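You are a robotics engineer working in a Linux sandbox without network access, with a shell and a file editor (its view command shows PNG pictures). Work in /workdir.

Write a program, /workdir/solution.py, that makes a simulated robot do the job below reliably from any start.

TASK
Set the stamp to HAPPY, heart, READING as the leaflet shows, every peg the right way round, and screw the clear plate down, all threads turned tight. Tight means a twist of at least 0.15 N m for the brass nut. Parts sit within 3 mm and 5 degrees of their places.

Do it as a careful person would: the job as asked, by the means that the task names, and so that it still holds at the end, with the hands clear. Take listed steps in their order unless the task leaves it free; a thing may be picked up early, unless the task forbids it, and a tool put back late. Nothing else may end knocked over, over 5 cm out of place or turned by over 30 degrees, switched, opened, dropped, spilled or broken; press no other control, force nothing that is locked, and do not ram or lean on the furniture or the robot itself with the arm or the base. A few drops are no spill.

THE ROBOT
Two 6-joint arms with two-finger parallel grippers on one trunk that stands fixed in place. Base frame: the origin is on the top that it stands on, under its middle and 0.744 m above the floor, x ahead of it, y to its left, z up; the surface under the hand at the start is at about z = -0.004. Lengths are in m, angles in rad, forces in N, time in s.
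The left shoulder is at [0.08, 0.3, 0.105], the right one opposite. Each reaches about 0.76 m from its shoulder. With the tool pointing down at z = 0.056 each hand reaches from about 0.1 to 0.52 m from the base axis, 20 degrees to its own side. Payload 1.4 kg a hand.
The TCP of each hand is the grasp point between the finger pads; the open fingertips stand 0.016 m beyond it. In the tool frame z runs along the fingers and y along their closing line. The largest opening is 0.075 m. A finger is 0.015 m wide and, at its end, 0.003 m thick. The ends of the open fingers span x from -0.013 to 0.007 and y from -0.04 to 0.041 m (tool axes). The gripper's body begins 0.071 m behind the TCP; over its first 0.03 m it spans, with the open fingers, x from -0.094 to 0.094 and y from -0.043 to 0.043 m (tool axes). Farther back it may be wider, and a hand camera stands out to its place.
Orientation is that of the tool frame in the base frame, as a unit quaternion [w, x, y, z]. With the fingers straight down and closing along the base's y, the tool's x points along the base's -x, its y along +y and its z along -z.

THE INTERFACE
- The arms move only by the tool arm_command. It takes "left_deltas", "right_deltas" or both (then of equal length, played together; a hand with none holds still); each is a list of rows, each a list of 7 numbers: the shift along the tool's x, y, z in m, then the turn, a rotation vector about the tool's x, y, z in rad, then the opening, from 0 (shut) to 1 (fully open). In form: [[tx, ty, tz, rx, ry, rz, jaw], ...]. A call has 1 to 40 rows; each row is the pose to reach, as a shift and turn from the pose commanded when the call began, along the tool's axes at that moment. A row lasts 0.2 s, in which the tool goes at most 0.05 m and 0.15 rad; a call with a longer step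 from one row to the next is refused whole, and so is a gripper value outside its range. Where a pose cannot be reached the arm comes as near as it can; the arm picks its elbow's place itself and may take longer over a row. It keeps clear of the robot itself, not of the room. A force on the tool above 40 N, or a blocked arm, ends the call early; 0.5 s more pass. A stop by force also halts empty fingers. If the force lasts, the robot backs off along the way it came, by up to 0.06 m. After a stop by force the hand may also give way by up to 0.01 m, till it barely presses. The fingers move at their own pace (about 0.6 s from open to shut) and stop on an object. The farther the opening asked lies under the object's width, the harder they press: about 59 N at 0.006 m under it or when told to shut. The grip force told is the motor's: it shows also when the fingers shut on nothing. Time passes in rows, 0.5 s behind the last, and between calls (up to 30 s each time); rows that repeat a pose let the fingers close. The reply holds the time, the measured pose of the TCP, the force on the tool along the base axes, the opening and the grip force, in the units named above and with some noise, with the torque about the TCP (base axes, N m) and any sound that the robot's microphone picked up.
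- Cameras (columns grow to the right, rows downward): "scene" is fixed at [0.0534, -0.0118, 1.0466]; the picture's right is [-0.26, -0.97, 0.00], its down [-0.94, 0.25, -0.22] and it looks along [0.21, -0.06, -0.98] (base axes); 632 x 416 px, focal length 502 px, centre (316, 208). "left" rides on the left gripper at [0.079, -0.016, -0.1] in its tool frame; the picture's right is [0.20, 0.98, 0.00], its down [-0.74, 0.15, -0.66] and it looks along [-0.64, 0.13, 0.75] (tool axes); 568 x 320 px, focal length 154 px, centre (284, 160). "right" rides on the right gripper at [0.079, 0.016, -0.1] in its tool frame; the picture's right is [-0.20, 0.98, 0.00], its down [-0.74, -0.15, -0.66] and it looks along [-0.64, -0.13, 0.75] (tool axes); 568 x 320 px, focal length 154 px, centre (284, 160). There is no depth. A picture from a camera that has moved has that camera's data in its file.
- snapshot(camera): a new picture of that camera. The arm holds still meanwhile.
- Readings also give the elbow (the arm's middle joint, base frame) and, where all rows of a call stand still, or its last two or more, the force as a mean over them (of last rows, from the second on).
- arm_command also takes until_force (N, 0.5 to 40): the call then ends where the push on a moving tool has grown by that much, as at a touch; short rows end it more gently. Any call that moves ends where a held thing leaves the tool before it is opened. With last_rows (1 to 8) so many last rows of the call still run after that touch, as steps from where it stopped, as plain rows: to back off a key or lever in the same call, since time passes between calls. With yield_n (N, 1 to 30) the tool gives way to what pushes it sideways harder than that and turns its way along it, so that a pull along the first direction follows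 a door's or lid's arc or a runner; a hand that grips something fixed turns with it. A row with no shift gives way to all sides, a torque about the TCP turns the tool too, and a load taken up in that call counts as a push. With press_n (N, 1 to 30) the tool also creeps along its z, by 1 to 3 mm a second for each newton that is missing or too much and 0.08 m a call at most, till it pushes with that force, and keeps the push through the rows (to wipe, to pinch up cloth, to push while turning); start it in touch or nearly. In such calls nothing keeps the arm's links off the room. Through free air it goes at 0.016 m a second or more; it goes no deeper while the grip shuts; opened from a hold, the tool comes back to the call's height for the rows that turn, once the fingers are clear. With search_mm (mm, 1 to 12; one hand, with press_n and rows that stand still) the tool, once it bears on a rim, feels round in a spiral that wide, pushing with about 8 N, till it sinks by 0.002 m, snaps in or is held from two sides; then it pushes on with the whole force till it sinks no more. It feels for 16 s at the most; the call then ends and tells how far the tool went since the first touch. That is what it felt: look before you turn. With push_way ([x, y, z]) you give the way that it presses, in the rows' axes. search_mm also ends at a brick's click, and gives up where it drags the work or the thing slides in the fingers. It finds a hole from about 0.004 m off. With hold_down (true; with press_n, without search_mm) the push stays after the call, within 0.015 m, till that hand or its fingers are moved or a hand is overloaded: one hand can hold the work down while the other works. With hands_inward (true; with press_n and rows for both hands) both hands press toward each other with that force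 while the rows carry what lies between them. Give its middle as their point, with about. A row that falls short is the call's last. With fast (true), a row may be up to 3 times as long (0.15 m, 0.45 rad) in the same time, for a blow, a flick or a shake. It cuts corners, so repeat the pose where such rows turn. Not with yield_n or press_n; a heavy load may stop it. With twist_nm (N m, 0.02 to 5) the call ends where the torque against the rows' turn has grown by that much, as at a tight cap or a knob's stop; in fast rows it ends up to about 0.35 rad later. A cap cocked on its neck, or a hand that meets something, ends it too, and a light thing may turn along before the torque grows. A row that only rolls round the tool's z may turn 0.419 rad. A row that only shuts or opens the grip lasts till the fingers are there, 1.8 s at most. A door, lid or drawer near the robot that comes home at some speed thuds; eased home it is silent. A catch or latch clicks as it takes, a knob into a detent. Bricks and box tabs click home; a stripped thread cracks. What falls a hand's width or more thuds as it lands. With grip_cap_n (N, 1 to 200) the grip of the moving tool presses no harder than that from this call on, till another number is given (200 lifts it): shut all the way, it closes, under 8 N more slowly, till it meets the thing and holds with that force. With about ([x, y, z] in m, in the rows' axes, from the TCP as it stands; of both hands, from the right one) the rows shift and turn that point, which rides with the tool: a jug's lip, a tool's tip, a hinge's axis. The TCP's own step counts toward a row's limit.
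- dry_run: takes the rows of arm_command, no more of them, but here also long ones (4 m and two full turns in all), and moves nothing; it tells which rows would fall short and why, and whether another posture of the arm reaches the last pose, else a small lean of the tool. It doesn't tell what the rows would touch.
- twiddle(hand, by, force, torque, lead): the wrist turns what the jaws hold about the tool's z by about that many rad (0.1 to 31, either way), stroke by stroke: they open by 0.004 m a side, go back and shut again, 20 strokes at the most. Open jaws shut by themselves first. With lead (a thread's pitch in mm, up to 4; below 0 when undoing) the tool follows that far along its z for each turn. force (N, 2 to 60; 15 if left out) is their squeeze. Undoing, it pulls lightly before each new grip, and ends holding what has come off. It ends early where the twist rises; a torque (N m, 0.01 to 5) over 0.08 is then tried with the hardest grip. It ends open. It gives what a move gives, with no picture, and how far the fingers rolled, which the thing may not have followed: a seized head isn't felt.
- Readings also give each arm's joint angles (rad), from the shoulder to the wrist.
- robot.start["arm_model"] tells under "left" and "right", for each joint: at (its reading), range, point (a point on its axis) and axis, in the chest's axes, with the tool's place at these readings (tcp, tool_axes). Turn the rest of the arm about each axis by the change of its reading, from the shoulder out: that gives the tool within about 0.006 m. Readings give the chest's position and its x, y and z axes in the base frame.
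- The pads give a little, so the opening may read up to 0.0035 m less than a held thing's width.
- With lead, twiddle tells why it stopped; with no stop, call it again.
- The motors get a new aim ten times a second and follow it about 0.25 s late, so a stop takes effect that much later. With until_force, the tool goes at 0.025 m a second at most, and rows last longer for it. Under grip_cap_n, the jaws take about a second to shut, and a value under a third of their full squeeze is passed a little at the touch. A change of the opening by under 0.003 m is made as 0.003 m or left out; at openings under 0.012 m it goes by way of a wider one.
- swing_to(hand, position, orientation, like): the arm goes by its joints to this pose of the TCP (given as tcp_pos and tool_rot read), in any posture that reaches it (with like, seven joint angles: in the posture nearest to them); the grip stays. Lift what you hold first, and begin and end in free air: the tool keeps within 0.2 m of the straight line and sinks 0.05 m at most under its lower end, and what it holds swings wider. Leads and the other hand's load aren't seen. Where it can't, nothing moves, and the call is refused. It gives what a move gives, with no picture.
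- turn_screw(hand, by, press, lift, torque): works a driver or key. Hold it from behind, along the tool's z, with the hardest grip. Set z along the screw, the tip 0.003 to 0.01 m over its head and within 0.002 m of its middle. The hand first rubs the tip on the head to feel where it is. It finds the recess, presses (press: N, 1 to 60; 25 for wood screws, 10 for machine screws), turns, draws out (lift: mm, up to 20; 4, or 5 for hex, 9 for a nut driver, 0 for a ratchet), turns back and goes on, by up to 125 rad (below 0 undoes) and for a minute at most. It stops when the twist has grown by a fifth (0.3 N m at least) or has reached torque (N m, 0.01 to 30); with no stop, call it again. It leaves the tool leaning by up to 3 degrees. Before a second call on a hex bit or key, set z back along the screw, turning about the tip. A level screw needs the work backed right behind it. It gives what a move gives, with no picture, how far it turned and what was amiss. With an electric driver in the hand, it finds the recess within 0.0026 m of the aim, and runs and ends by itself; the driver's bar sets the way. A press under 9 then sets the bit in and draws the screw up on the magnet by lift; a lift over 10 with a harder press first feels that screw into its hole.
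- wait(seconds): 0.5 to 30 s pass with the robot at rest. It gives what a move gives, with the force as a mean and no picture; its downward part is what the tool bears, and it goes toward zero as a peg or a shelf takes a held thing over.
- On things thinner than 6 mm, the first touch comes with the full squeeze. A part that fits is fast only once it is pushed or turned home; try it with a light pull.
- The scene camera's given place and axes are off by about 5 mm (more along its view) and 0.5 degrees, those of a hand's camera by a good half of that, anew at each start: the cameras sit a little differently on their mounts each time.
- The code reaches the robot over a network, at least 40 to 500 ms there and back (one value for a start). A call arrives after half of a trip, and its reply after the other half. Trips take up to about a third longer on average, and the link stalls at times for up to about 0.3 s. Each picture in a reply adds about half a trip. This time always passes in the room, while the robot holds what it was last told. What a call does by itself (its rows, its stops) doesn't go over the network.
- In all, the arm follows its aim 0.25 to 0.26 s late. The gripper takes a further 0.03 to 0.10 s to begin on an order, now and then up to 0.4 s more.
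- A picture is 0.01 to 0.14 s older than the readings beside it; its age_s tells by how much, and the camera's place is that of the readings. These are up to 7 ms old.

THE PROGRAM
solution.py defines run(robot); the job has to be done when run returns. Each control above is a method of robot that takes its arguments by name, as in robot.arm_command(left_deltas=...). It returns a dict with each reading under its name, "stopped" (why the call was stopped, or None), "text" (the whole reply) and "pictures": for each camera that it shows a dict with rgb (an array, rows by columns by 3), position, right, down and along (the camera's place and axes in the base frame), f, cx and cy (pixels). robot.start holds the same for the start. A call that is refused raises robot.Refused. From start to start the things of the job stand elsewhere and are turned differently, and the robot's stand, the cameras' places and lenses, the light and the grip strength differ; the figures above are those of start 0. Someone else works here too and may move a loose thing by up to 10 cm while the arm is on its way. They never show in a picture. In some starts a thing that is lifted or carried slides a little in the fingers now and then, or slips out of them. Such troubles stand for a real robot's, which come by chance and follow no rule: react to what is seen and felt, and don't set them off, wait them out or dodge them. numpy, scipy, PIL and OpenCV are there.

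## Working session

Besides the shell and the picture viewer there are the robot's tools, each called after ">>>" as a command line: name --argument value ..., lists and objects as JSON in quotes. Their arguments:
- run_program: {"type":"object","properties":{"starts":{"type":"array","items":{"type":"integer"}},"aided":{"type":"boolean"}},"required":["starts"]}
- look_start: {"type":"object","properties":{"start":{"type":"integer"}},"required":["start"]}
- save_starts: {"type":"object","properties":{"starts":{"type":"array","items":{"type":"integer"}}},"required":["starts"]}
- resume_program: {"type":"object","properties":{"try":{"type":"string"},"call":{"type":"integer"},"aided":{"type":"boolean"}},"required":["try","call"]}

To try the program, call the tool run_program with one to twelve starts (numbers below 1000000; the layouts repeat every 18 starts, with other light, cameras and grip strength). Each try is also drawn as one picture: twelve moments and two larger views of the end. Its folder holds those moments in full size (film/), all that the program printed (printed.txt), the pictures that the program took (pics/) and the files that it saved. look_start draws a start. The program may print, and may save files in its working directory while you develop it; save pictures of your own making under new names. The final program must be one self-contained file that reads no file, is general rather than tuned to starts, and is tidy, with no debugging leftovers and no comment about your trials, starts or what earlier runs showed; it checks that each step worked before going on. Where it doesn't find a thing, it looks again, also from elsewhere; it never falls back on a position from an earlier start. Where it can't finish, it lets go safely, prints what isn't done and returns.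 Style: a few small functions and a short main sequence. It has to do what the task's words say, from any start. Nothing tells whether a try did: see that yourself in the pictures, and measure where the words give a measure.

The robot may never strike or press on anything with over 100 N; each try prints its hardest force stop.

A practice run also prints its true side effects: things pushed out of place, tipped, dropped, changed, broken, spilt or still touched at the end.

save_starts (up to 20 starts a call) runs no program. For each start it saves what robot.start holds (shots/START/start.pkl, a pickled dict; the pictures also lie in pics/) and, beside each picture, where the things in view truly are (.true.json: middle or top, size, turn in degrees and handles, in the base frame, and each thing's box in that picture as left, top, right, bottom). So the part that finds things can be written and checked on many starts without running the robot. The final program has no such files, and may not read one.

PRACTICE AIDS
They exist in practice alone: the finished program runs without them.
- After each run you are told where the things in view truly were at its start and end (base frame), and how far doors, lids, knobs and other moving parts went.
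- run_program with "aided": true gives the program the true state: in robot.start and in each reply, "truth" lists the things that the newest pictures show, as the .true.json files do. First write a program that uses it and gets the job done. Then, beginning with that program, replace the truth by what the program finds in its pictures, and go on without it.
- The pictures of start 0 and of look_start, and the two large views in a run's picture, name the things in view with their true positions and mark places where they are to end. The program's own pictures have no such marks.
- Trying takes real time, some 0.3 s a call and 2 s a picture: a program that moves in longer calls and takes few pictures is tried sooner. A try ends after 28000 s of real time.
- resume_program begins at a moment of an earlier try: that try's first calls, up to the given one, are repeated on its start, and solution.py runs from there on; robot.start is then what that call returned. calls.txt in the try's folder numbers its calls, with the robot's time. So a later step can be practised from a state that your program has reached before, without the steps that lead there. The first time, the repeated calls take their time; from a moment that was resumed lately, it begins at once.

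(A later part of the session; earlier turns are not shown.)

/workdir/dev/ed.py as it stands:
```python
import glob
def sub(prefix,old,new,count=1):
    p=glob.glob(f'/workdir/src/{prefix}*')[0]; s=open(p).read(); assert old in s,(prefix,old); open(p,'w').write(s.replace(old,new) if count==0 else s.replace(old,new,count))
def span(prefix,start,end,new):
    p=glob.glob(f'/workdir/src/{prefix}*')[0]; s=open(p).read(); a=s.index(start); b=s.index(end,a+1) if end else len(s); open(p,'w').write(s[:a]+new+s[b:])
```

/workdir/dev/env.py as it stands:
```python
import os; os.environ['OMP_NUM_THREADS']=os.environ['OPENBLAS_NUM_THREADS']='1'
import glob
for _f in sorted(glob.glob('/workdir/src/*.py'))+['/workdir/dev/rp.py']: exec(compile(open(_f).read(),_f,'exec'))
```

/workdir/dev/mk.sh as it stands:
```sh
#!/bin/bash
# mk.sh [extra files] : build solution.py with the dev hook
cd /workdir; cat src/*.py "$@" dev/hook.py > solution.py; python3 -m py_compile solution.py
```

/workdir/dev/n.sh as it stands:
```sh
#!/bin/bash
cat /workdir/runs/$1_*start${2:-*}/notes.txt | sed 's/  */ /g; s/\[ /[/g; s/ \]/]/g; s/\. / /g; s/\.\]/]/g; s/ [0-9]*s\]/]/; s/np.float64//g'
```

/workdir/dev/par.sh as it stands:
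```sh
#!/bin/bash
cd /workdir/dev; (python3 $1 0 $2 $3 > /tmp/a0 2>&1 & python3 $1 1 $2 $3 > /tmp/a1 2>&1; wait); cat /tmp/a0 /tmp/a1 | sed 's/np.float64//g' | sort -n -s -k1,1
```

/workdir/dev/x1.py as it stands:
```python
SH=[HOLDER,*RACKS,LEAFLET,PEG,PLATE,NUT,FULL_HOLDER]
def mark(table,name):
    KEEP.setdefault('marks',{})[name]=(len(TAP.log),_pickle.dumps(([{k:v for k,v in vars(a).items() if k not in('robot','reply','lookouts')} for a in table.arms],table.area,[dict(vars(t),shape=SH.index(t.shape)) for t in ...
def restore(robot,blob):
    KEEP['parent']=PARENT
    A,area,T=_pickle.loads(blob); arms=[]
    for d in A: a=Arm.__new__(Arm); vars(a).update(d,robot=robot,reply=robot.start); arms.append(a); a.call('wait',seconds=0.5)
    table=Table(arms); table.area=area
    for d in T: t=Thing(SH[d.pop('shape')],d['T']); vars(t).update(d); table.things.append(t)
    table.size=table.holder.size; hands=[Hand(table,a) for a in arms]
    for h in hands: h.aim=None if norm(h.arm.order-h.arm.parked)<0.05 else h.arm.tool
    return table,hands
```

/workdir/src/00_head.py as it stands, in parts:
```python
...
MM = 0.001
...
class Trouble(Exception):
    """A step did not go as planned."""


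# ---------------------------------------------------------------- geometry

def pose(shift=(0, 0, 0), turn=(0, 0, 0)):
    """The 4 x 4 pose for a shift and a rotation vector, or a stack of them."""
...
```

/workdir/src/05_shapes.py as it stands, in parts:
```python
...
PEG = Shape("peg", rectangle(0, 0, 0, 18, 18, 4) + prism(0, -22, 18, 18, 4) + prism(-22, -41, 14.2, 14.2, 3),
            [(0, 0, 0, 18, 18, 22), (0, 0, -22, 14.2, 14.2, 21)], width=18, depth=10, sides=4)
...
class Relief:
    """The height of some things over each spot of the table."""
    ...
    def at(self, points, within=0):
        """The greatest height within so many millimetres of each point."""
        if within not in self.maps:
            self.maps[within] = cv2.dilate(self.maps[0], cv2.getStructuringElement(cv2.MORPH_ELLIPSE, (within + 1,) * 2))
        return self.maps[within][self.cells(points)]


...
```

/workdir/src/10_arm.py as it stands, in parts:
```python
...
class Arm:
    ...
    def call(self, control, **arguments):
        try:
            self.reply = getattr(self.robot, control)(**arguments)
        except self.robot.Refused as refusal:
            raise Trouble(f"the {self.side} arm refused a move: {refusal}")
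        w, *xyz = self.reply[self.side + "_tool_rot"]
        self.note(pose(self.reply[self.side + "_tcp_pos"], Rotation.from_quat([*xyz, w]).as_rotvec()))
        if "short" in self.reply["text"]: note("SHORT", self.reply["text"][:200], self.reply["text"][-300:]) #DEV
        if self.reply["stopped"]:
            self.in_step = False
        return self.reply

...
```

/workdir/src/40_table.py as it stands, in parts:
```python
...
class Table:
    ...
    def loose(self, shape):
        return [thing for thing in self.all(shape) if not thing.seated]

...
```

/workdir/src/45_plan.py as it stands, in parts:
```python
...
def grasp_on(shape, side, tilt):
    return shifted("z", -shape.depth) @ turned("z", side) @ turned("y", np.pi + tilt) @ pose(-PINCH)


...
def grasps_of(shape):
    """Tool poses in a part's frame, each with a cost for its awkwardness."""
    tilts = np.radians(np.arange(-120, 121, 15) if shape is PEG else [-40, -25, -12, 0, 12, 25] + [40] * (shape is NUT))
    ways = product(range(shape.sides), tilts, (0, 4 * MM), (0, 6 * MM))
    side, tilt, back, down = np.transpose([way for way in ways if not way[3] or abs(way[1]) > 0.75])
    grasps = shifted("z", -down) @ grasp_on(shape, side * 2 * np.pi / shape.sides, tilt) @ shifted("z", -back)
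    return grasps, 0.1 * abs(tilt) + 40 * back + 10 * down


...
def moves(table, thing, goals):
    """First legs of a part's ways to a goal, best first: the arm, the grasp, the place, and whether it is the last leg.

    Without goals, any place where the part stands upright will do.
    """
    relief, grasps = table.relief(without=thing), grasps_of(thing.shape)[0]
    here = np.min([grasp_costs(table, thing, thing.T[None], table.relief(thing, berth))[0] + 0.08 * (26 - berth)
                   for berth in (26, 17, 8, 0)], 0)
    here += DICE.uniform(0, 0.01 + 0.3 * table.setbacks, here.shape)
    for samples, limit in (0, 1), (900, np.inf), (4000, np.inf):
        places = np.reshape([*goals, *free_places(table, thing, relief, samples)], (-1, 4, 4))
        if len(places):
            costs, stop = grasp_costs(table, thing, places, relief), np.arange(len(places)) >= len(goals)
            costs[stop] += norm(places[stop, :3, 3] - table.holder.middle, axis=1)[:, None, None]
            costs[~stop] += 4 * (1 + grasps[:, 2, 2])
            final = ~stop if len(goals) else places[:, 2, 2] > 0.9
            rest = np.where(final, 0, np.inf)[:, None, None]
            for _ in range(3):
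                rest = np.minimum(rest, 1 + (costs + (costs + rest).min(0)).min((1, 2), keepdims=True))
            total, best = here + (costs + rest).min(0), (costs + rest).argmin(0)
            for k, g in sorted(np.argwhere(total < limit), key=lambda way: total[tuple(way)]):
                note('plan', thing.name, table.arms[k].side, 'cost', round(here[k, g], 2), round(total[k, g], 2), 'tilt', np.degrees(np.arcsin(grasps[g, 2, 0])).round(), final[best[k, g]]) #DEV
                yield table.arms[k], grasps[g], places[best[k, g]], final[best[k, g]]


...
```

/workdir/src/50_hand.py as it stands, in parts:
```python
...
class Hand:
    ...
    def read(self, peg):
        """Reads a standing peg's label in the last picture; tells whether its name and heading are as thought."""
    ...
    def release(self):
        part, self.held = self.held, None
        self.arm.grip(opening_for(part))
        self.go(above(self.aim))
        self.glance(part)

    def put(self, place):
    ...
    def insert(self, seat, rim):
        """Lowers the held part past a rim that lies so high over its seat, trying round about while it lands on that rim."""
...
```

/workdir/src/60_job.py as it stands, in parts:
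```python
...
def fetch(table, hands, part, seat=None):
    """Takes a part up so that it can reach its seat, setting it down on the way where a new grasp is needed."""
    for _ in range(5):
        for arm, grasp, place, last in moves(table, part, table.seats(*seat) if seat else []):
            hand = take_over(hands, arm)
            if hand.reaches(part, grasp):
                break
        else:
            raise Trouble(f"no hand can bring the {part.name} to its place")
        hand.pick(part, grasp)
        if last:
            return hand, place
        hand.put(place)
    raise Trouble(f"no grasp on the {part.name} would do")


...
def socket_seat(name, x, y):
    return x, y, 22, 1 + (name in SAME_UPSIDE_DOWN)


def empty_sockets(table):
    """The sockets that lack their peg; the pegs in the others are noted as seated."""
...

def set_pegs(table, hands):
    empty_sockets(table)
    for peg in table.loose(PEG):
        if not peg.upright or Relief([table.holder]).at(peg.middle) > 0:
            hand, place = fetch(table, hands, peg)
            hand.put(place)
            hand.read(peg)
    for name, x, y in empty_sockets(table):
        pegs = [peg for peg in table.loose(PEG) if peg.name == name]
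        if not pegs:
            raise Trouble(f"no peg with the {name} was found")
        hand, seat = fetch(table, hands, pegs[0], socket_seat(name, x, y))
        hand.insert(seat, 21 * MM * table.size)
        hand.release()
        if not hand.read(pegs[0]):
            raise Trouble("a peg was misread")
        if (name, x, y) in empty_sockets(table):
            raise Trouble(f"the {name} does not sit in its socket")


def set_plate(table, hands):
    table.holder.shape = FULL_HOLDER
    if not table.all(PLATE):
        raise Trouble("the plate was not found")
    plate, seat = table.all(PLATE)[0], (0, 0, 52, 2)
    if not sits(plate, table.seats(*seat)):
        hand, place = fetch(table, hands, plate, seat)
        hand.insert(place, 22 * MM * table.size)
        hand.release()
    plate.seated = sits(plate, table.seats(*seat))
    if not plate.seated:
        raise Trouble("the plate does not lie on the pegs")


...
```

View /workdir/v/a.png

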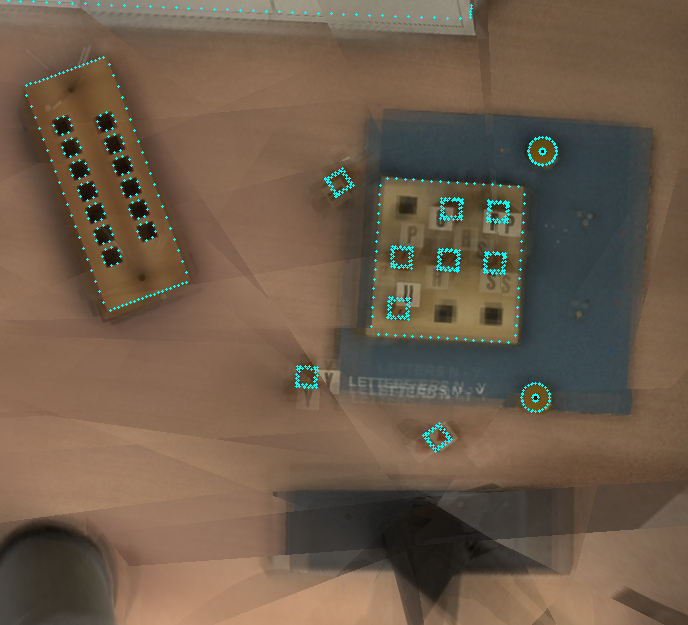

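```bash
cd /workdir/dev && cat > /tmp/e.py <<'E'
import sys; sys.path.insert(0,'/workdir/dev')
from ed import *
sub('00','''    """A step did not go as planned."""
''','''    """A step did not go as planned."""


class OutOfReach(Trouble):
    """No hand can get at a part as things stand."""
''')
sub('45','''    tilts = np.radians(np.arange(-120, 121, 15) if shape is PEG else''','''    tilts = np.radians([*range(-120, 121, 15), -38] if shape is PEG else''')
sub('45','''for berth in (26, 17, 8, 0)], 0)
''','''for berth in (26, 17, 8, 0, -12)], 0)
''')
sub('45','''        if len(places):
''','''        if len(places) and here.min() < limit:
''')
sub('60','raise Trouble(f"no hand can bring','raise OutOfReach(f"no hand can bring')
span('60','def set_pegs','def set_plate','''def stand_up(table, hands, peg):
    hand, place = fetch(table, hands, peg)
    hand.put(place)
    hand.read(peg)


def set_peg(table, hands, peg, socket):
    hand, seat = fetch(table, hands, peg, socket_seat(*socket))
    hand.insert(seat, 21 * MM * table.size)
    hand.release()
    if not hand.read(peg):
        raise Trouble("a peg was misread")
    if socket in empty_sockets(table):
        raise Trouble(f"the {peg.name} does not sit in its socket")


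def set_pegs(table, hands):
    """Stands stray pegs up and fills the sockets; a peg that is hemmed in waits until its neighbours are gone."""
    while sockets := empty_sockets(table):
        pegs = table.loose(PEG)
        strays = [peg for peg in pegs if not peg.upright or Relief([table.holder]).at(peg.middle) > 0]
        jobs = [(stand_up, peg) for peg in strays]
        jobs += [(set_peg, peg, socket) for socket in sockets for peg in pegs if peg.name == socket[0] and peg.upright]
        for job, *arguments in jobs:
            with suppress(OutOfReach):
                job(table, hands, *arguments)
                break
        else:
            raise Trouble(f"no peg with the {sockets[0][0]} was found within reach")


''')
sub('10','''        if self.reply["stopped"]:
            self.in_step''','''        if self.reply["stopped"] or "short" in self.reply["text"]:
            self.in_step''')
E
python3 /tmp/e.py && python3 - <<'E'
from env import *
print(grasp_on(PEG,0,np.radians(-38)).round(2))
E
./par.sh c8.py 3,4,7; grep -h SHORT /workdir/runs/*/notes.txt | head -3; grep -h TEXT /workdir/runs/02[4-8]*/notes.txt | sed 's/^[^T]*//; s/[0-9.-]\+/N/g' | sort | uniq -c | sort -rn | head -20
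```

```text
[[-0.79  0.    0.62 -0.01]
 [ 0.    1.    0.    0.  ]
 [-0.62  0.   -0.79 -0.  ]
 [ 0.    0.    0.    1.  ]]
3  I:XXX H:l A:l-15 P:r P:r Y:r-15 he:r R:r E:l-15 A:l-15 D:l-15 I:l75!2.52l45r N:r G:l-30 pl:l-25 nu:r(l192 t-6) nu:r(r156 t-6) 14
4  H:l15 A:l P:r P:r Y:r he:XXX R:r-30 E:l A:l D:l I:l N:r G:l pl:l nu:r(r156 t-12) nu:r(r192 t0) 8
7  E:l90!2.6l45 N:r-90r45 H:l-90r90l45 H:l A:l P:r P:r Y:r-15 he:rr-15 R:r15 E:r A:l D:l I:l N:r-15 G:l15 pl:l nu:r(r192 t0) nu:r12(r192 t-6) 35
      9 TEXT every row is in reach
```

```bash
cd /workdir/dev && sed -i 's/range(-120, 121, 15), -38\]/range(-120, 121, 15), 38]/' ../src/45_plan.py && ./par.sh c8.py 3,4,0,9
```

```text
0  E:l45!1.29 A:l-90r45 H:l-15!1.51 A:l P:rl P:r Y:rr he:r-15 R:r E:l A:r-15 D:l I:l15r N:r-15 G:l15 pl:l nu:r(r192 t0) nu:r-12(r192 t-6) 15
3  I:XXX H:l A:l-15 P:r P:r Y:r-15 he:r R:r E:l-15 A:l-15 D:l-15 I:l75!2.52l45r N:r G:l-30 pl:l-25 nu:r(l192 t-6) nu:r(r156 t-6) 15
4  H:l15 A:l P:r P:r Y:r he:r38!3.58r R:r-30 E:l A:l D:l I:l N:r G:l pl:l nu:r(r156 t-12) nu:r(r192 t0) 8
9  G:l-90l45 H:l A:l P:r P:r Y:r-15 he:r15!2.15r-15 R:r E:l A:l D:l I:l15 N:r-15 G:l15 pl:l nu:r(l192 t0) nu:r12(l192 t-6) 11
```

```bash
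cd /workdir && dev/mk.sh dev/x1.py && python3 -m pyflakes solution.py 2>/dev/null | head; grep -n "likeness" solution.py | head -20
```

```text
926:def likeness(peg, before):
1388:        score = search(part, partial(self.likeness, view) if self.likeness else partial(agreement, part, [view], others))
1391:        if self.likeness and score < 0.4:
1438:        self.likeness = label_shows and likeness(part, self.view)
```

>>> run_program --starts '[36,38,39,40,43,45,47,49,50,51,52,53]'

```text
start 36: the simulator could not run this start; take another

start 38: the simulator could not run this start; take another

start 39: the simulator could not run this start; take another

start 40: the simulator could not run this start; take another

start 43: the simulator could not run this start; take another

start 45: the simulator could not run this start; take another

start 47: the simulator could not run this start; take another

start 49: the simulator could not run this start; take another

start 50: the simulator could not run this start; take another

start 51: the simulator could not run this start; take another

start 52: the program ran to its end; ended at 3699 s after 1402 calls; force stops 0; side effects: none; picture: runs/029_start52/film.png
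truly, at the start (base frame, m): stamp holder middle [0.349, 0.054, 0.03], turned 135.0 degrees; letter a peg middle [0.418, 0.282, 0.025], turned -100.0 degrees; letter a peg middle [0.412, 0.245, 0.025], turned -100.0 degrees; letter d peg middle [0.377, 0.289, 0.025], turned -100.0 degrees; letter e peg middle [0.371, 0.252, 0.025], turned -100.0 degrees; letter g peg middle [0.345, 0.171, 0.019], turned 175.0 degrees; letter h peg middle [0.292, 0.315, 0.025], turned -45.0 degrees; letter i peg middle [0.33, 0.259, 0.025], turned -100.0 degrees; letter n peg middle [0.347, -0.105, 0.008], turned -31.0 degrees; letter p peg middle [0.357, -0.228, 0.025], turned -151.0 degrees; letter p peg middle [0.292, -0.16, 0.025], turned -103.0 degrees; letter r peg middle [0.283, -0.196, 0.025], turned -103.0 degrees; letter y peg middle [0.211, -0.155, 0.025], turned -166.0 degrees; heart peg middle [0.172, -0.196, 0.025], turned -135.0 degrees; press plate middle [0.374, 0.4, 0.028], turned 14.0 degrees; brass nut middle [0.258, -0.323, 0.012], turned 78.0 degrees
truly, at the end (base frame, m): stamp holder middle [0.347, 0.056, 0.03], turned 136.0 degrees; letter a peg middle [0.356, 0.025, 0.021], turned 136.0 degrees; letter g peg middle [0.318, 0.107, 0.021], turned 136.0 degrees; letter h peg middle [0.369, 0.012, 0.021], turned -44.0 degrees; letter p peg middle [0.342, 0.038, 0.021], turned 135.0 degrees; letter p peg middle [0.328, 0.051, 0.021], turned 136.0 degrees; letter r peg middle [0.399, 0.029, 0.021], turned 135.0 degrees; letter y peg middle [0.315, 0.064, 0.021], turned 136.0 degrees; heart peg middle [0.301, 0.077, 0.021], turned 136.0 degrees; press plate middle [0.347, 0.056, 0.055], turned -44.0 degrees; brass nut middle [0.405, 0.0, 0.054], turned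 -100.0 degrees; brass nut middle [0.289, 0.112, 0.053], turned -11.0 degrees; tea towel middle [0.23, -0.567, 0.017], its own corners [[0.108, -0.589, 0.001], [0.203, -0.556, 0.001], [0.296, -0.642, 0.001], [0.221, -0.461, 0.001]], 24% lying open; yellow t-shirt middle [0.391, 0.626, 0.032], its own corners (two of the hem, then the upper outer ends) [[0.382, 0.547, 0.001], [0.386, 0.62, 0.001], [0.496, 0.658, 0.001], [0.305, 0.585, 0.001]], the middle of its top edge [0.427, 0.705, 0.005], 20% lying open; letter s peg middle [0.275, -0.233, 0.025], turned -103.0 degrees; letter board middle [0.382, 0.293, 0.008], turned -100.0 degrees
Setback: the pictures don't agree on the holder and the racks.
Setback: the pictures don't agree on the holder and the racks.
Setback: the N does not stand as it should.
Setback: the fingers did not close on the nut.
The stamp is set and screwed down.

start 53: the simulator could not run this start; take another
```

```bash
cd /workdir; ls -d runs/029*; ls runs/029_start52; du -sh runs/029_start52 runs; df -h /workdir | tail -1; free -g; dev/n.sh 029 52 | grep -E "MARK|SETBACK|STROKE|cpu|TEXT|SHORT" | grep -v "every row" | cut -c1-150
```

```text
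runs/029_start36
runs/029_start38
runs/029_start39
runs/029_start40
runs/029_start43
runs/029_start45
runs/029_start47
runs/029_start49
runs/029_start50
runs/029_start51
runs/029_start52
runs/029_start53
calls.txt
film
film.png
log.pkl
notes.txt
pics
printed.txt
solution.py
105M	runs/029_start52
1.7G	runs
/dev/vda        252G  3.7G   78G   5% /
               total        used        free      shared  buff/cache   available
Mem:               3           0           3           0           0           3
Swap:              0           0           0
[55] SETBACK the pictures don't agree on the holder and the racks
[119] SETBACK the pictures don't agree on the holder and the racks
[264] MARK survey2
[670] SETBACK the N does not stand as it should
[756] MARK survey3
[777] MARK pegs
[798] MARK plate
[834] STROKE 0.34 0.05 : 0 0 2 H 134.7
[844] STROKE 0.69 0.05 : -2 2 -3 H 134.7
[854] STROKE 1.03 0.05 : 4 1 -1 H 134.6
[864] STROKE 1.38 0.05 : 2 -4 1 H 134.6
[874] STROKE 1.72 0.05 : -1 -1 -2 H 134.6
[884] STROKE 2.06 0.05 : 3 2 2 H 134.5
[894] STROKE 2.41 0.05 : -1 -1 0 H 134.5
[904] STROKE 2.75 0.05 : 1 2 1 H 134.6
[914] STROKE 3.09 0.05 : -1 3 -2 H 134.6
[924] STROKE 3.44 0.05 : 2 0 2 H 134.6
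[934] STROKE 3.78 0.05 : 1 0 -2 H 134.6
[944] STROKE 4.13 0.05 : 3 1 4 H 134.7
[954] STROKE 4.47 0.05 : 1 3 0 H 134.7
[973] SHORT clock: 2600.0
[976] SHORT clock: 2603.8
[979] SHORT clock: 2607.6
[982] SHORT clock: 2611.5
[985] SETBACK the fingers did not close on the nut
[1072] MARK survey4
[1129] STROKE 0.52 0.05 : 0 1 2 3 H 134.1
[1141] STROKE 1.03 0.05 : 2 0 -1 -4 H 134.3
[1153] STROKE 1.55 0.05 : 1 -5 -2 -1 H 134.2
[1165] STROKE 2.06 0.05 : 0 -1 -1 2 H 134.2
[1177] STROKE 2.58 0.05 : 0 0 -2 2 H 134.3
[1189] STROKE 3.09 0.05 : -4 2 -1 0 H 134.2
[1201] STROKE 3.61 0.05 : 1 0 -3 -1 H 134.2
[1213] STROKE 4.13 0.05 : -7 -2 1 2 H 134.2
[1224] STROKE 4.49 0.05 : 0 -2 -5 H 134.2
[1240] STROKE 4.76 0.05 : -5 0 -1 0 H 134.5
[1251] STROKE 5.02 0.05 : 0 -1 -2 -4 H 134.4
[1262] STROKE 5.29 0.05 : -1 -1 -4 -3 H 134.3
[1274] STROKE 5.56 0.05 : -3 5 -2 -3 -4 H 134.2
[1285] STROKE 5.83 0.05 : -2 -5 1 -3 H 134.1
[1296] STROKE 6.09 0.05 : -1 0 -4 -2 H 134.0
[1307] STROKE 6.31 0.05 : -1 2 10 8 H 134.0
[1323] STROKE 4.74 0.05 : -1 1 1 8 H 136.2
[1335] STROKE 5.0 0.05 : 2 6 11 10 H 136.4
[1349] STROKE 5.27 0.05 : 7 12 17 7 9 H 135.7
[1374] STROKE 5.54 0.05 : 15 12 19 17 17 14 18 19 16 H 136.6
[1382] TEXT stopped in row 3 (left hand): the torque grew by the amount asked; the commanded pose is now the measured one
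[1382] STROKE 5.61 0.05 : -6 STOP H 136.2
[1395] TEXT stopped in row 7 (left hand): the torque grew by the amount asked; the commanded pose is now the measured one
[1395] STROKE 6.38 0.05 : -9 STOP H 135.8
[1399] MARK nuts
[1402] cpu 303
```

View /workdir/runs/029_start52/film.png

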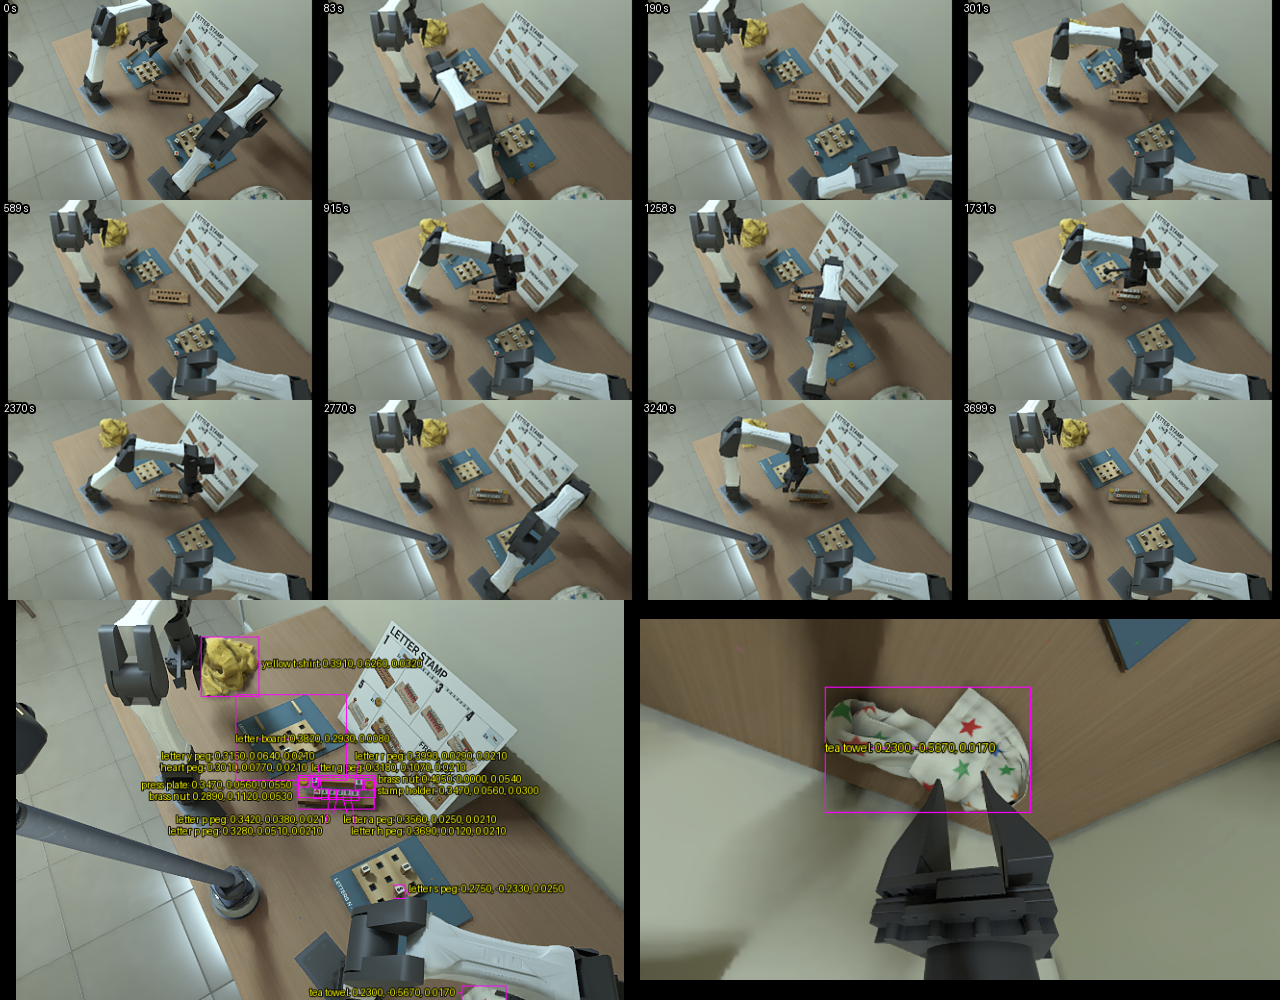

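```bash
cd /workdir && ls -la --time-style=full-iso runs/029_start{36,38,39,40,43,45,47,49,50,51,53,52} | head -90; dmesg 2>/dev/null | tail -20; ps aux --sort=-rss | head -5
```

```text
runs/029_start36:
total 112
drwxr-xr-x  4 agent agent  4096 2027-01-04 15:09:24.547465574 +0000 .
drwxr-xr-x 60 agent agent  4096 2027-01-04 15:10:17.003467492 +0000 ..
drwxr-xr-x  2 agent agent 12288 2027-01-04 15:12:33.683472487 +0000 .link
drwxr-xr-x  2 agent agent  4096 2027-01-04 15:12:30.801344670 +0000 pics
-rw-r--r--  1 agent agent     0 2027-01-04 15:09:24.499449965 +0000 printed.txt
-rw-r--r--  1 agent agent 87738 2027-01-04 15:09:24.039416732 +0000 solution.py

runs/029_start38:
total 104
drwxr-xr-x  4 agent agent  4096 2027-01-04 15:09:22.763465509 +0000 .
drwxr-xr-x 60 agent agent  4096 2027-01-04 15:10:17.003467492 +0000 ..
drwxr-xr-x  2 agent agent  4096 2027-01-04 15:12:11.777341274 +0000 .link
drwxr-xr-x  2 agent agent  4096 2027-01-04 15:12:08.658684290 +0000 pics
-rw-r--r--  1 agent agent     0 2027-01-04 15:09:22.718718841 +0000 printed.txt
-rw-r--r--  1 agent agent 87738 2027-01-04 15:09:22.195931782 +0000 solution.py

runs/029_start39:
total 104
drwxr-xr-x  4 agent agent  4096 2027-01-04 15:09:01.899464747 +0000 .
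drwxr-xr-x 60 agent agent  4096 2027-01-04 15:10:17.003467492 +0000 ..
drwxr-xr-x  2 agent agent  4096 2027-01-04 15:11:53.819471030 +0000 .link
drwxr-xr-x  2 agent agent  4096 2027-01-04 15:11:50.701419081 +0000 pics
-rw-r--r--  1 agent agent     0 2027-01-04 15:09:01.875424573 +0000 printed.txt
-rw-r--r--  1 agent agent 87738 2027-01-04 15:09:01.368754434 +0000 solution.py

runs/029_start40:
total 104
drwxr-xr-x  4 agent agent  4096 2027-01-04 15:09:44.787466314 +0000 .
drwxr-xr-x 60 agent agent  4096 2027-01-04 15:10:17.003467492 +0000 ..
drwxr-xr-x  2 agent agent  4096 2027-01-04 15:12:17.831471908 +0000 .link
drwxr-xr-x  2 agent agent  4096 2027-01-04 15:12:15.416317637 +0000 pics
-rw-r--r--  1 agent agent     0 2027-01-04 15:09:44.737203739 +0000 printed.txt
-rw-r--r--  1 agent agent 87738 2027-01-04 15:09:44.214975240 +0000 solution.py

runs/029_start43:
total 112
drwxr-xr-x  4 agent agent  4096 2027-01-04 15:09:23.567465539 +0000 .
drwxr-xr-x 60 agent agent  4096 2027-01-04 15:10:17.003467492 +0000 ..
drwxr-xr-x  2 agent agent 12288 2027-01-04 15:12:13.843471762 +0000 .link
drwxr-xr-x  2 agent agent  4096 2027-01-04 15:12:09.238512606 +0000 pics
-rw-r--r--  1 agent agent     0 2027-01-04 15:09:23.525155093 +0000 printed.txt
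-rw-r--r--  1 agent agent 87738 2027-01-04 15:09:23.035237962 +0000 solution.py

runs/029_start45:
total 104
drwxr-xr-x  4 agent agent  4096 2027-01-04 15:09:57.171466767 +0000 .
drwxr-xr-x 60 agent agent  4096 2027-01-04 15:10:17.003467492 +0000 ..
drwxr-xr-x  2 agent agent  4096 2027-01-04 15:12:32.567472446 +0000 .link
drwxr-xr-x  2 agent agent  4096 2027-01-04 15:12:29.473324460 +0000 pics
-rw-r--r--  1 agent agent     0 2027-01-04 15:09:57.124062790 +0000 printed.txt
-rw-r--r--  1 agent agent 87738 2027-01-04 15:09:56.641960059 +0000 solution.py

runs/029_start47:
total 108
drwxr-xr-x  4 agent agent  4096 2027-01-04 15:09:45.059466324 +0000 .
drwxr-xr-x 60 agent agent  4096 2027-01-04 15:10:17.003467492 +0000 ..
drwxr-xr-x  2 agent agent  4096 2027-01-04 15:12:27.095472246 +0000 .link
drwxr-xr-x  2 agent agent  4096 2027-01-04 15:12:23.425598100 +0000 pics
-rw-r--r--  1 agent agent    63 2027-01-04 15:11:02.943469171 +0000 printed.txt
-rw-r--r--  1 agent agent 87738 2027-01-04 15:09:44.486181144 +0000 solution.py

runs/029_start49:
total 104
drwxr-xr-x  4 agent agent  4096 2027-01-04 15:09:03.911464820 +0000 .
drwxr-xr-x 60 agent agent  4096 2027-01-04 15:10:17.003467492 +0000 ..
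drwxr-xr-x  2 agent agent  4096 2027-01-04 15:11:48.463470834 +0000 .link
drwxr-xr-x  2 agent agent  4096 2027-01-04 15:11:45.946232804 +0000 pics
-rw-r--r--  1 agent agent     0 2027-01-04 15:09:03.868854855 +0000 printed.txt
-rw-r--r--  1 agent agent 87738 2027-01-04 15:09:03.365194405 +0000 solution.py

runs/029_start50:
total 112
drwxr-xr-x  4 agent agent  4096 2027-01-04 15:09:13.171465159 +0000 .
drwxr-xr-x 60 agent agent  4096 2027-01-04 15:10:17.003467492 +0000 ..
drwxr-xr-x  2 agent agent 12288 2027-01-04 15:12:14.699471793 +0000 .link
drwxr-xr-x  2 agent agent  4096 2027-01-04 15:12:11.335953261 +0000 pics
-rw-r--r--  1 agent agent     0 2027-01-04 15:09:13.140168442 +0000 printed.txt
-rw-r--r--  1 agent agent 87738 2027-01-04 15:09:12.652293761 +0000 solution.py

runs/029_start51:
total 112
drwxr-xr-x  4 agent agent  4096 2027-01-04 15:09:55.551466708 +0000 .
drwxr-xr-x 60 agent agent  4096 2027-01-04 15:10:17.003467492 +0000 ..
drwxr-xr-x  2 agent agent 12288 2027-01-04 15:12:59.735473439 +0000 .link
drwxr-xr-x  2 agent agent  4096 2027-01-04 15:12:49.369567944 +0000 pics
-rw-r--r--  1 agent agent     0 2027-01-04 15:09:55.507297967 +0000 printed.txt
-rw-r--r--  1 agent agent 87738 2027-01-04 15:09:55.007640576 +0000 solution.py

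USER       PID %CPU %MEM    VSZ   RSS TTY      STAT START   TIME COMMAND
root         1  0.3  0.3  65720 13772 ?        S<Ll 06:51   2:00 /process_api --firecracker-init --addr 0.0.0.0:2024 --max-ws-buffer-size 32768 --block-local-connections --log-vsock-port 5002 --control-vsock-port 5001 --listen-vsock-port 2024 --tcp-readiness-only --auth-required
agent     2826  0.0  0.1   7112  4208 ?        R    16:50   0:00 ps aux --sort=-rss
agent      488  0.0  0.0   6056  3572 ?        Ss   06:51   0:00 bash /dev/fd/3
```

```bash
cd /workdir && for s in 36 38 39 40 43 45 47 49 50 51 53; do echo -n "$s: $(ls runs/029_start$s/pics | wc -l) "; cat runs/029_start$s/printed.txt; echo; done; cat src/25_labels.py src/35_search.py
```

```text
36: 118 
38: 118 
39: 118 
40: 118 
43: 118 
45: 118 
47: 114 Setback: the pictures don't agree on the holder and the racks.

49: 118 
50: 118 
51: 118 
53: 118 
# ---------------------------------------------------------------- reading the pegs' labels

# The outlines of the letters, in hundredths of a label.
OUTLINES = {
    "A": "-20,-38 -13,30 -13,37 13,37 13,28 20,-38 6,-37 6,-26 -1,-23 -6,-27 -6,-37; 1,-15 5,-11 0,22 -5,-12",
    "B": "-18,-38 -18,36 13,36 18,28 18,11 12,5 18,-4 18,-29 8,-38; 0,-26 5,-22 5,-6 0,-1 -4,-3 -4,-26; -2,7 4,12 "
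         "4,24 -1,27 -4,25 -4,11",
    "D": "-17,-38 -18,36 13,36 19,25 18,-27 10,-37; 1,-27 5,-22 5,18 4,25 -4,26 -4,-24",
    "E": "-15,-38 -15,36 -15,37 16,37 14,25 0,24 -1,17 0,8 14,8 14,-5 0,-5 -1,-12 0,-24 16,-23 16,-37",
    "G": "18,-39 14,-38 10,-33 2,-38 -10,-38 -16,-31 -18,-24 -18,23 -16,30 -11,36 9,37 17,29 19,12 5,13 4,24 -1,25 "
         "-5,22 -4,-24 1,-26 4,-24 6,-10 0,-3 0,4 4,5 18,6",
    "H": "-18,-38 -18,36 -4,36 -5,10 3,10 5,14 4,36 18,36 18,-39 4,-37 5,-4 -3,-3 -5,-6 -5,-38",
    "I": "-8,-37 -6,-32 -7,37 -6,37 8,38 6,38 7,-35 5,-38",
    "K": "-18,-38 -18,37 -4,38 -4,19 -2,10 4,37 18,38 18,34 10,4 20,-37 7,-38 -3,-4 -5,-37",
    "N": "18,-38 3,-37 -1,-12 -5,-16 -5,-38 -19,-37 -17,39 -3,36 0,14 5,14 5,38 18,37",
    "O": "-5,-38 -12,-35 -18,-28 -18,28 -8,38 8,37 13,34 18,27 18,-28 10,-37; -1,-27 4,-23 4,23 0,26 -5,22 -4,-22",
    "P": "-2,-37 -16,-38 -17,-38 -17,38 12,37 18,29 20,13 16,-3 10,-6 -1,-6 -4,-11; -2,6 3,6 6,11 6,21 0,26 -3,23 -4,9",
    "R": "18,-38 4,-38 4,-6 -1,-1 -5,-7 -3,-38 -17,-38 -19,36 -16,37 11,37 18,30 18,9 13,1 17,-3; -3,10 4,10 5,23 "
         "0,25 -4,24 -4,11",
    "S": "-8,-37 -17,-28 -18,-15 -4,-16 -4,-22 -1,-24 3,-25 5,-20 4,-16 -18,6 -18,28 -10,39 8,38 16,33 19,14 17,10 "
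         "4,12 4,24 -1,27 -4,23 -4,12 18,-9 18,-27 11,-36",
    "U": "-8,-38 -15,-32 -18,-24 -18,38 -4,37 -5,-21 -2,-26 5,-23 4,38 18,37 18,-24 14,-34 7,-38",
    "Y": "-1,-38 -7,-37 -6,-15 -19,37 -6,38 0,15 5,37 19,38 17,30 6,-15 7,-37",
}
NAMES = [*OUTLINES, "heart"]
SAME_UPSIDE_DOWN = ("H", "I", "N", "O", "S")
TEXEL = 0.025
TEXEL_AT = (np.arange(64) - 31.5) * TEXEL
TEXEL_TO_LABEL = np.array([[TEXEL, 0, TEXEL_AT[0]], [0, TEXEL, TEXEL_AT[0]], [0, 0, 1]])
QUARTER_TURN = np.array([[0, -1, 0], [1, 0, 0], [0, 0, 1]])


def glyph(name):
    """The ink of a label, on a sheet 1.6 labels wide."""
    if name == "heart":
        t = np.linspace(0, 2 * np.pi, 60)
        loops = [0.0238 * np.c_[16 * np.sin(t) ** 3, np.cos(np.outer(t, range(5))) @ [2.25, 13, -5, -2, -1]]]
    else:
        loops = [0.01 * np.int32([point.split(",") for point in loop.split()]) for loop in OUTLINES[name].split(";")]
    sheet = cv2.fillPoly(np.zeros((512, 512), np.float32), [np.int32(511 + 16 * loop / TEXEL) for loop in loops], 1, shift=1)
    return cv2.resize(sheet, (64, 64), interpolation=cv2.INTER_AREA)


def label_surround():
    x, y = np.meshgrid(TEXEL_AT, TEXEL_AT)
    side = np.round(np.arctan2(y, x + 1e-6) / (np.pi / 2)) % 4
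    return np.float32(np.dstack([(np.maximum(abs(x), abs(y)) > 0.5) & (side == k) for k in range(4)]))


GLYPHS = {name: glyph(name) for name in NAMES}
GLYPHS["any"] = np.mean([np.rot90(GLYPHS[name], k) for name in NAMES for k in (0, 2)], 0)
TURNED_GLYPHS = [np.dstack([np.rot90(GLYPHS[name], -k) for k in range(4)]) for name in NAMES]
SMALL_GLYPHS = np.hstack([cv2.resize(sheets, (32, 32), interpolation=cv2.INTER_AREA).reshape(-1, 4) for sheets in TURNED_GLYPHS])
SURROUND = label_surround()


def mapped(H, points):
    spots = np.asarray(points) @ H[:, :2].T + H[:, 2]
    return spots[..., :2] / np.maximum(spots[..., 2:], 1e-3)


def drawn(sheet, H, box):
    """The pixels of a box of the picture, as they look when a sheet is mapped into it."""
    left, top, width, height = box
    M = np.array([[3, 0, 1 - 3 * left], [0, 3, 1 - 3 * top], [0, 0, 1]]) @ H @ TEXEL_TO_LABEL
    fine = cv2.warpPerspective(sheet, M, (3 * width, 3 * height), borderMode=cv2.BORDER_REPLICATE)
    return cv2.GaussianBlur(fine, (0, 0), 2)[1::3, 1::3].reshape(height * width, -1)


def ridge(A, b, weight, stiffness):
    return solve((A.T * weight) @ A + np.diag(stiffness), (A.T * weight) @ b)


def align_label(view, H, name, rounds=4):
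    """Fits a label's map into the picture and tells how badly the glyph misses."""
    for left_to_go in range(rounds, -1, -1):
        corners = mapped(H, SQUARE)
        x0, y0 = np.maximum(corners.min(0) - 3, 0).astype(int)
        x1, y1 = np.minimum(corners.max(0) + 5, view.size).astype(int)
        if not (6 < x1 - x0 < 90 and 6 < y1 - y0 < 90):
            return None
        box, seen = (x0, y0, x1 - x0, y1 - y0), view.white[y0:y1, x0:x1].ravel()
        surround = drawn(SURROUND, H, box)
        face = 1 - surround.sum(1)
        parts = np.c_[face, drawn(GLYPHS[name], H, box), surround]
        near = cv2.dilate(face.reshape(y1 - y0, -1), np.ones((3, 3))) > 0.3
        weight = (near & view.clear[y0:y1, x0:x1]).ravel() * (0.3 + 0.7 * face)
        plain = (parts @ ridge(parts, seen, weight, [1e-3] * 6)).reshape(near.shape)
        parts = np.c_[parts, (plain - cv2.GaussianBlur(plain, (0, 0), 1.2)).ravel()]
        shade = ridge(parts, seen, weight, [1e-3] * 6 + [300])
        model = parts @ shade
        if left_to_go:
            gy, gx = np.reshape(np.gradient(model.reshape(near.shape)), (2, -1))
            middle = corners.mean(0)
            x, y = np.reshape(np.meshgrid(np.arange(x0, x1), np.arange(y0, y1)), (2, -1)) - middle[:, None]
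            weight = weight / (1 + ((seen - model) / (0.25 * abs(shade[0]) + 1)) ** 2)
            slopes = np.c_[gx * x, gx * y, gx, gy * x, gy * y, gy]
            step = 0.85 * ridge(slopes, model - seen, weight, [2e3, 2e3, 30] * 2).reshape(2, 3)
            step[:, 2] -= step[:, :2] @ middle
            H = H + np.vstack([step, [0, 0, 0]]) @ H
    inner = (face > 0.9) & (weight > 0)
    if inner.sum() < 20 or not 0 < shade[0] < -4 * shade[1]:
        return None
    miss, surround = np.std((seen - model)[inner]) / (np.std(model[inner]) + 1), np.sort(shade[2:6])[2] / shade[0]
    good = miss < 0.4 and -shade[1] > 0.5 * shade[0] and surround < 0.8 and face.sum() > 80
    return SimpleNamespace(view=view, H=H, name=name, miss=miss, box=box, inner=inner, area=face.sum(),
                           surround=surround, good=good, ink=model - seen - parts[:, 1] * shade[1])


def read_label(view, H, guess="any"):
    """The glyph that fits best where a label is thought to be, or None."""
    fit = align_label(view, H, guess, 3)
    if not fit or fit.surround > 0.9:
        return None
    inks = np.hstack([drawn(sheets, fit.H, fit.box) for sheets in TURNED_GLYPHS])[fit.inner]
    inks -= inks.mean(0)
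    ranked = [(NAMES[i // 4], i % 4) for i in np.argsort(-fit.ink[fit.inner] @ inks / (norm(inks, axis=0) + 1e-6))]
    ranked = [(name, k) for name, k in ranked if k < 2 or name not in SAME_UPSIDE_DOWN]
    fits = [align_label(view, fit.H @ np.linalg.matrix_power(QUARTER_TURN, k), name) for name, k in ranked[:4]]
    best = min(filter(None, fits), key=lambda fit: fit.miss, default=None)
    return best if best and best.good else None


@lru_cache
def label_patterns(cell):
    patterns = []
    for name, step in ("any", 15), ("I", 15), ("heart", 30):
        for angle in np.radians(np.arange(12) * step):
            H = np.array([[17 * MM / cell, 0, 8], [0, 17 * MM / cell, 8], [0, 0, 1]]) @ turned("z", angle)[:3, :3]
            sheet = 1 - 0.6 * SURROUND.sum(2) - 0.85 * GLYPHS[name]
            patterns.append((name, angle, drawn(sheet, H, (0, 0, 17, 17)).reshape(17, 17)))
    return patterns


def upright_labels(view, cell=1.4 * MM):
    """Reads all labels that face up in a picture."""
    corner = pose([*view.T[:2, 3] - 186 * cell, LABEL_LEVEL])
    flat = view.from_above(view.white, corner, cell, 372)
    patterns = label_patterns(cell)
    match = np.array([cv2.matchTemplate(flat, pattern, cv2.TM_CCOEFF_NORMED) for *_, pattern in patterns])
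    fits = []
    for y, x in peaks(match.max(0), 0.5, 9):
        name, angle, _ = patterns[match[:, y, x].argmax()]
        T = corner @ pose([(x + 8) * cell, (y + 8) * cell, 0], [0, 0, angle])
        fits.append(read_label(view, view.plane(T, 17 * MM), name))
    return list(filter(None, fits))


def peaks(score, least, apart):
    return np.argwhere((score > least) & (score == cv2.dilate(score, np.ones((apart, apart)))))


def glyph_scores(peg, views, others):
    """How well each glyph, in each quarter turn, explains a peg's label in all these views together."""
    texels = np.c_[np.dstack(np.meshgrid(TEXEL_AT[1::2], TEXEL_AT[1::2])).reshape(-1, 2) - TEXEL / 2, [0] * 1024]
    points, total, count = peg.place(texels * HEAD), np.zeros(len(NAMES) * 4), 1e-9
    for view in views:
        spots, shown = view.project(points), (abs(texels).max(1) < 0.5) & view.sees(points, [peg, *others])
        pixels = np.unique(np.int32(spots[shown].round()), axis=0)
        dx, dy = np.float32(pixels.T[..., None] - spots.T[:, None])
        sharp, wide = (np.exp(-np.minimum((dx ** 2 + dy ** 2) / spread, 30)) for spread in (0.8, 2.6))
        sharp, wide = (mix / mix.sum(1, keepdims=True) for mix in (sharp, wide))
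        inner = sharp @ shown > 0.95
        if inner.sum() > 30:
            x, y = pixels[inner].T
            inks = np.stack([mix[inner] @ SMALL_GLYPHS for mix in (sharp, wide, wide * dx, wide * dy)])
            shading = np.linalg.qr(np.c_[x ** 0, x, y, wide[inner] @ shown])[0]
            seen, inks = (a - shading @ (shading.T @ a) for a in (view.white[y, x], np.vstack([inks, inks[:1] ** 2])))
            fit = ((seen @ np.linalg.qr(inks.T)[0]) ** 2).sum(1) / (seen @ seen + 1)
            total, count = total - len(x) * np.log(1.003 - fit * (seen @ inks[0] < 0)), count + len(x)
    return total.reshape(-1, 4) / count


# ---------------------------------------------------------------- searching for shapes

def slopes_of(image):
    gx, gy = (cv2.Sobel(image, cv2.CV_32F, *order, scale=0.125) for order in ((1, 0), (0, 1)))
    return [cv2.transform(a * b, np.ones((1, 3))) for a, b in ((gx, gx), (gx, gy), (gy, gy))]


def edge_field(image, grain):
    """Each pixel's edge direction, by its doubled angle; all edges well above the grain count alike."""
    xx, xy, yy = slopes_of(image)
    return np.dstack([yy - xx, -2 * xy]) / (xx + yy + 6 * grain + 6)[..., None]


def doubled(directions):
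    x, y = directions[..., 0], directions[..., 1]
    return np.stack([x * x - y * y, 2 * x * y], -1) / (x * x + y * y + 1e-18)[..., None]


class EdgeMap:
    """The edges on which many views agree, at any level over a part of the table."""

    CELL = 1.25 * MM

    def __init__(self, views, low, high):
        self.low, self.size = np.array(low[:2]), np.int32(np.subtract(high, low)[:2] / self.CELL) // 2 * 2
        self.layers, self.levels, self.explained = [], {}, -1
        spots = (np.mgrid[:440, :440].T - 220) * self.CELL
        for view in views:
            corner, height = pose([*view.T[:2, 3] + spots[0, 0], 0.02]), view.T[2, 3] - 0.02
            weight = view.from_above(np.uint8(view.clear), corner, self.CELL, 440)
            weight = np.float32(weight * height / (height ** 2 + (spots ** 2).sum(2)) ** 2)[..., None]
            field = edge_field(view.from_above(view.soft(), corner, self.CELL, 440), view.grain)
            self.layers.append((view.T[:3, 3], np.dstack([field * weight, weight])))

    def at(self, millimetres):
        if millimetres not in self.levels:
            total = np.zeros((*self.size[::-1], 3), np.float32)
            for eye, layer in self.layers:
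                scale = (eye[2] - millimetres * MM) / (eye[2] - 0.02)
                corner = (eye[:2] - self.low) / self.CELL - 220 * scale
                total += cv2.warpAffine(layer, np.c_[scale * np.eye(2), corner], self.size)
            self.levels[millimetres] = np.float16(total[..., :2] / (total[..., 2:] + 40))
        return np.float32(self.levels[millimetres]) * (self.explained < (millimetres - 3) * MM)

    def explain(self, things):
        """Leaves out the edges that these things account for."""
        spots = self.low + np.mgrid[:self.size[0], :self.size[1]].T * self.CELL
        self.explained = Relief(things).at(spots, 2)[..., None]

    def find(self, shape, size, rest, count, turns):
        """The likeliest poses of a shape that rests as given, at any place and turned by up to so many turns."""
        points, along = apply(rest, size * shape.edges[:, :3]), shape.edges[:, 3:] @ rest[:3, :3].T
        into, half = blocks_of([Thing(shape, rest, size)])
        covered = (abs(apply(into, points + [0, 0, 5 * MM])) < half[:, None] + MM).all(-1).any(0)
        points, along = (part[~covered & (abs(along[:, 2]) < 0.95)] for part in (points, along))
        radius, level = norm(points[:, :2], axis=1).max(), np.median(points[:, 2]) / MM
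        levels = round(level) + 3 * np.int32(np.round((points[:, 2] / MM - level) / 3))
        shrink = 2 if radius > 0.08 else 1
        cell, (columns, rows) = self.CELL * shrink, self.size // shrink
        rim, best, which = int(radius / cell) + 2, np.float32(0), 0
        fields = {level: [np.pad(cv2.resize(part, (columns, rows), interpolation=cv2.INTER_AREA), rim)
                          for part in cv2.split(self.at(level))] for level in set(levels)}
        for angle in np.arange(0, 2 * np.pi * turns, 1.5 * cell / radius):
            score, T = np.zeros((rows, columns), np.float32), turned("z", angle)
            for (x, y, _), weights, level in zip(np.int32(apply(T, points) / cell + rim + 0.5), doubled(apply(T, along)), levels):
                for part, weight in zip(fields[level], weights):
                    cv2.scaleAdd(part[y:y + rows, x:x + columns], weight / len(points), score, score)
            best, which = np.maximum(score, best), np.where(score > best, angle, which)
        found = sorted(peaks(best, 0.1, 11), key=lambda at: -best[tuple(at)])[:count]
        first = self.low + (cell - self.CELL) / 2
        return [(best[y, x], pose([*first + np.array([x, y]) * cell, 0], [0, 0, which[y, x]]) @ rest) for y, x in found]


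def best_views(thing, views, count=12):
    """The views that show most of a thing from nearest."""
    points = thing.place(thing.shape.edges[::3, :3])
    worth = [(sample(np.uint8(view.clear), view.project(points)[None]) / norm(points - view.T[:3, 3], axis=1) ** 2).mean()
             for view in views]
    return [views[i] for i in np.argsort(worth)[::-1][:count] if worth[i] > 0.2 * max(worth)]


def agreement(thing, views, others, poses=None, blur=0):
    """How well the pictures' edges follow a thing's visible edges (up to 1), for each of some poses."""
    poses = thing.T[None] if poses is None else poses
    total, count = np.zeros(len(poses)), 0.1 * len(views) * len(thing.shape.edges) + 1
    for view in views:
        edges = thing.shape.edges[view.sees(thing.place(thing.shape.edges[:, :3]), [thing, *others])]
        if len(edges):
            pixels, ahead = (view.project(apply(poses, thing.size * edges[:, :3] + k * edges[:, 3:])) for k in (0, 1e-4))
            field = cv2.GaussianBlur(view.field, (0, 0), blur) if blur > 0.5 else view.field
            total += (sample(field, pixels) * doubled(ahead - pixels)).sum((1, 2))
            count += len(edges)
    return total / count


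def hole_darkness(nut, views):
    """How much darker a nut's hole looks than the brass round it, from 0 to 1."""
    points = nut.place(np.vstack([[0, 0, -0.5 * MM], circle(0, 0, 7.5, 8)[0][:, :3]]))
    rays = [view.T[:3, 3] - points[0] for view in views]
    shades = [sample(view.rgb, view.project(points)[None])[0].sum(1) + 1
              for view, ray in zip(views, rays) if ray @ nut.T[:3, 2] > 0.45 * norm(ray)]
    return np.clip(2 - 2 * np.median([shade[0] / shade[1:].min() for shade in shades] or 1), 0, 1)


def likeness(peg, before):
    """A measure of how much a peg's label, in another view and for each of some poses, looks as it does in this one."""
    spots = grid(*[np.linspace(-0.41, 0.41, 18) * HEAD * peg.size] * 2, 0)
    shading = np.linalg.qr(np.c_[spots + [0, 0, 1], spots[:, :2] ** 2])[0]

    def pattern(view, poses):
        shades = np.log(sample(view.white, view.project(apply(poses, spots)), cv2.INTER_CUBIC).clip(0) + 20)
        shades -= shades @ shading @ shading.T
        return shades / (norm(shades, axis=1, keepdims=True) + 1e-6)

    known = pattern(before, peg.T[None])[0]
    return lambda view, poses, _: pattern(view, poses) @ known


def search(thing, rate, rounds=8):
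    """Rates many poses round the expected one, in ever narrower spreads; keeps the best and gives its rating."""
    prior = thing.prior
    steps = DICE.normal(size=(600, 6)) * prior.give[:6] * (np.arange(600) > 0)[:, None]
    for left_to_go in range(rounds - 1, -1, -1):
        score = rate(nudged(prior.T, steps, prior.axes), 1.5 * left_to_go / rounds)
        score -= 0.003 * ((steps / prior.give[:6]) ** 2).sum(1)
        best = steps[np.argsort(-score)[:25]]
        thing.T = nudged(prior.T, best[0], prior.axes)
        steps = np.vstack([best, DICE.choice(best, 175) + 0.5 * best.std(0) * DICE.normal(size=(175, 6))])
    return score.max()


def refine(thing, views, others, reaches=(2, 1.5, 1.5), sights=()):
    """Fits a thing to the edges near it and tells how well it then agrees with them."""
    for reach in reaches:
        adjust([*sights, *(edge_sight(view, thing, others, reach) for view in views)])
    return agreement(thing, views, others)[0]
```

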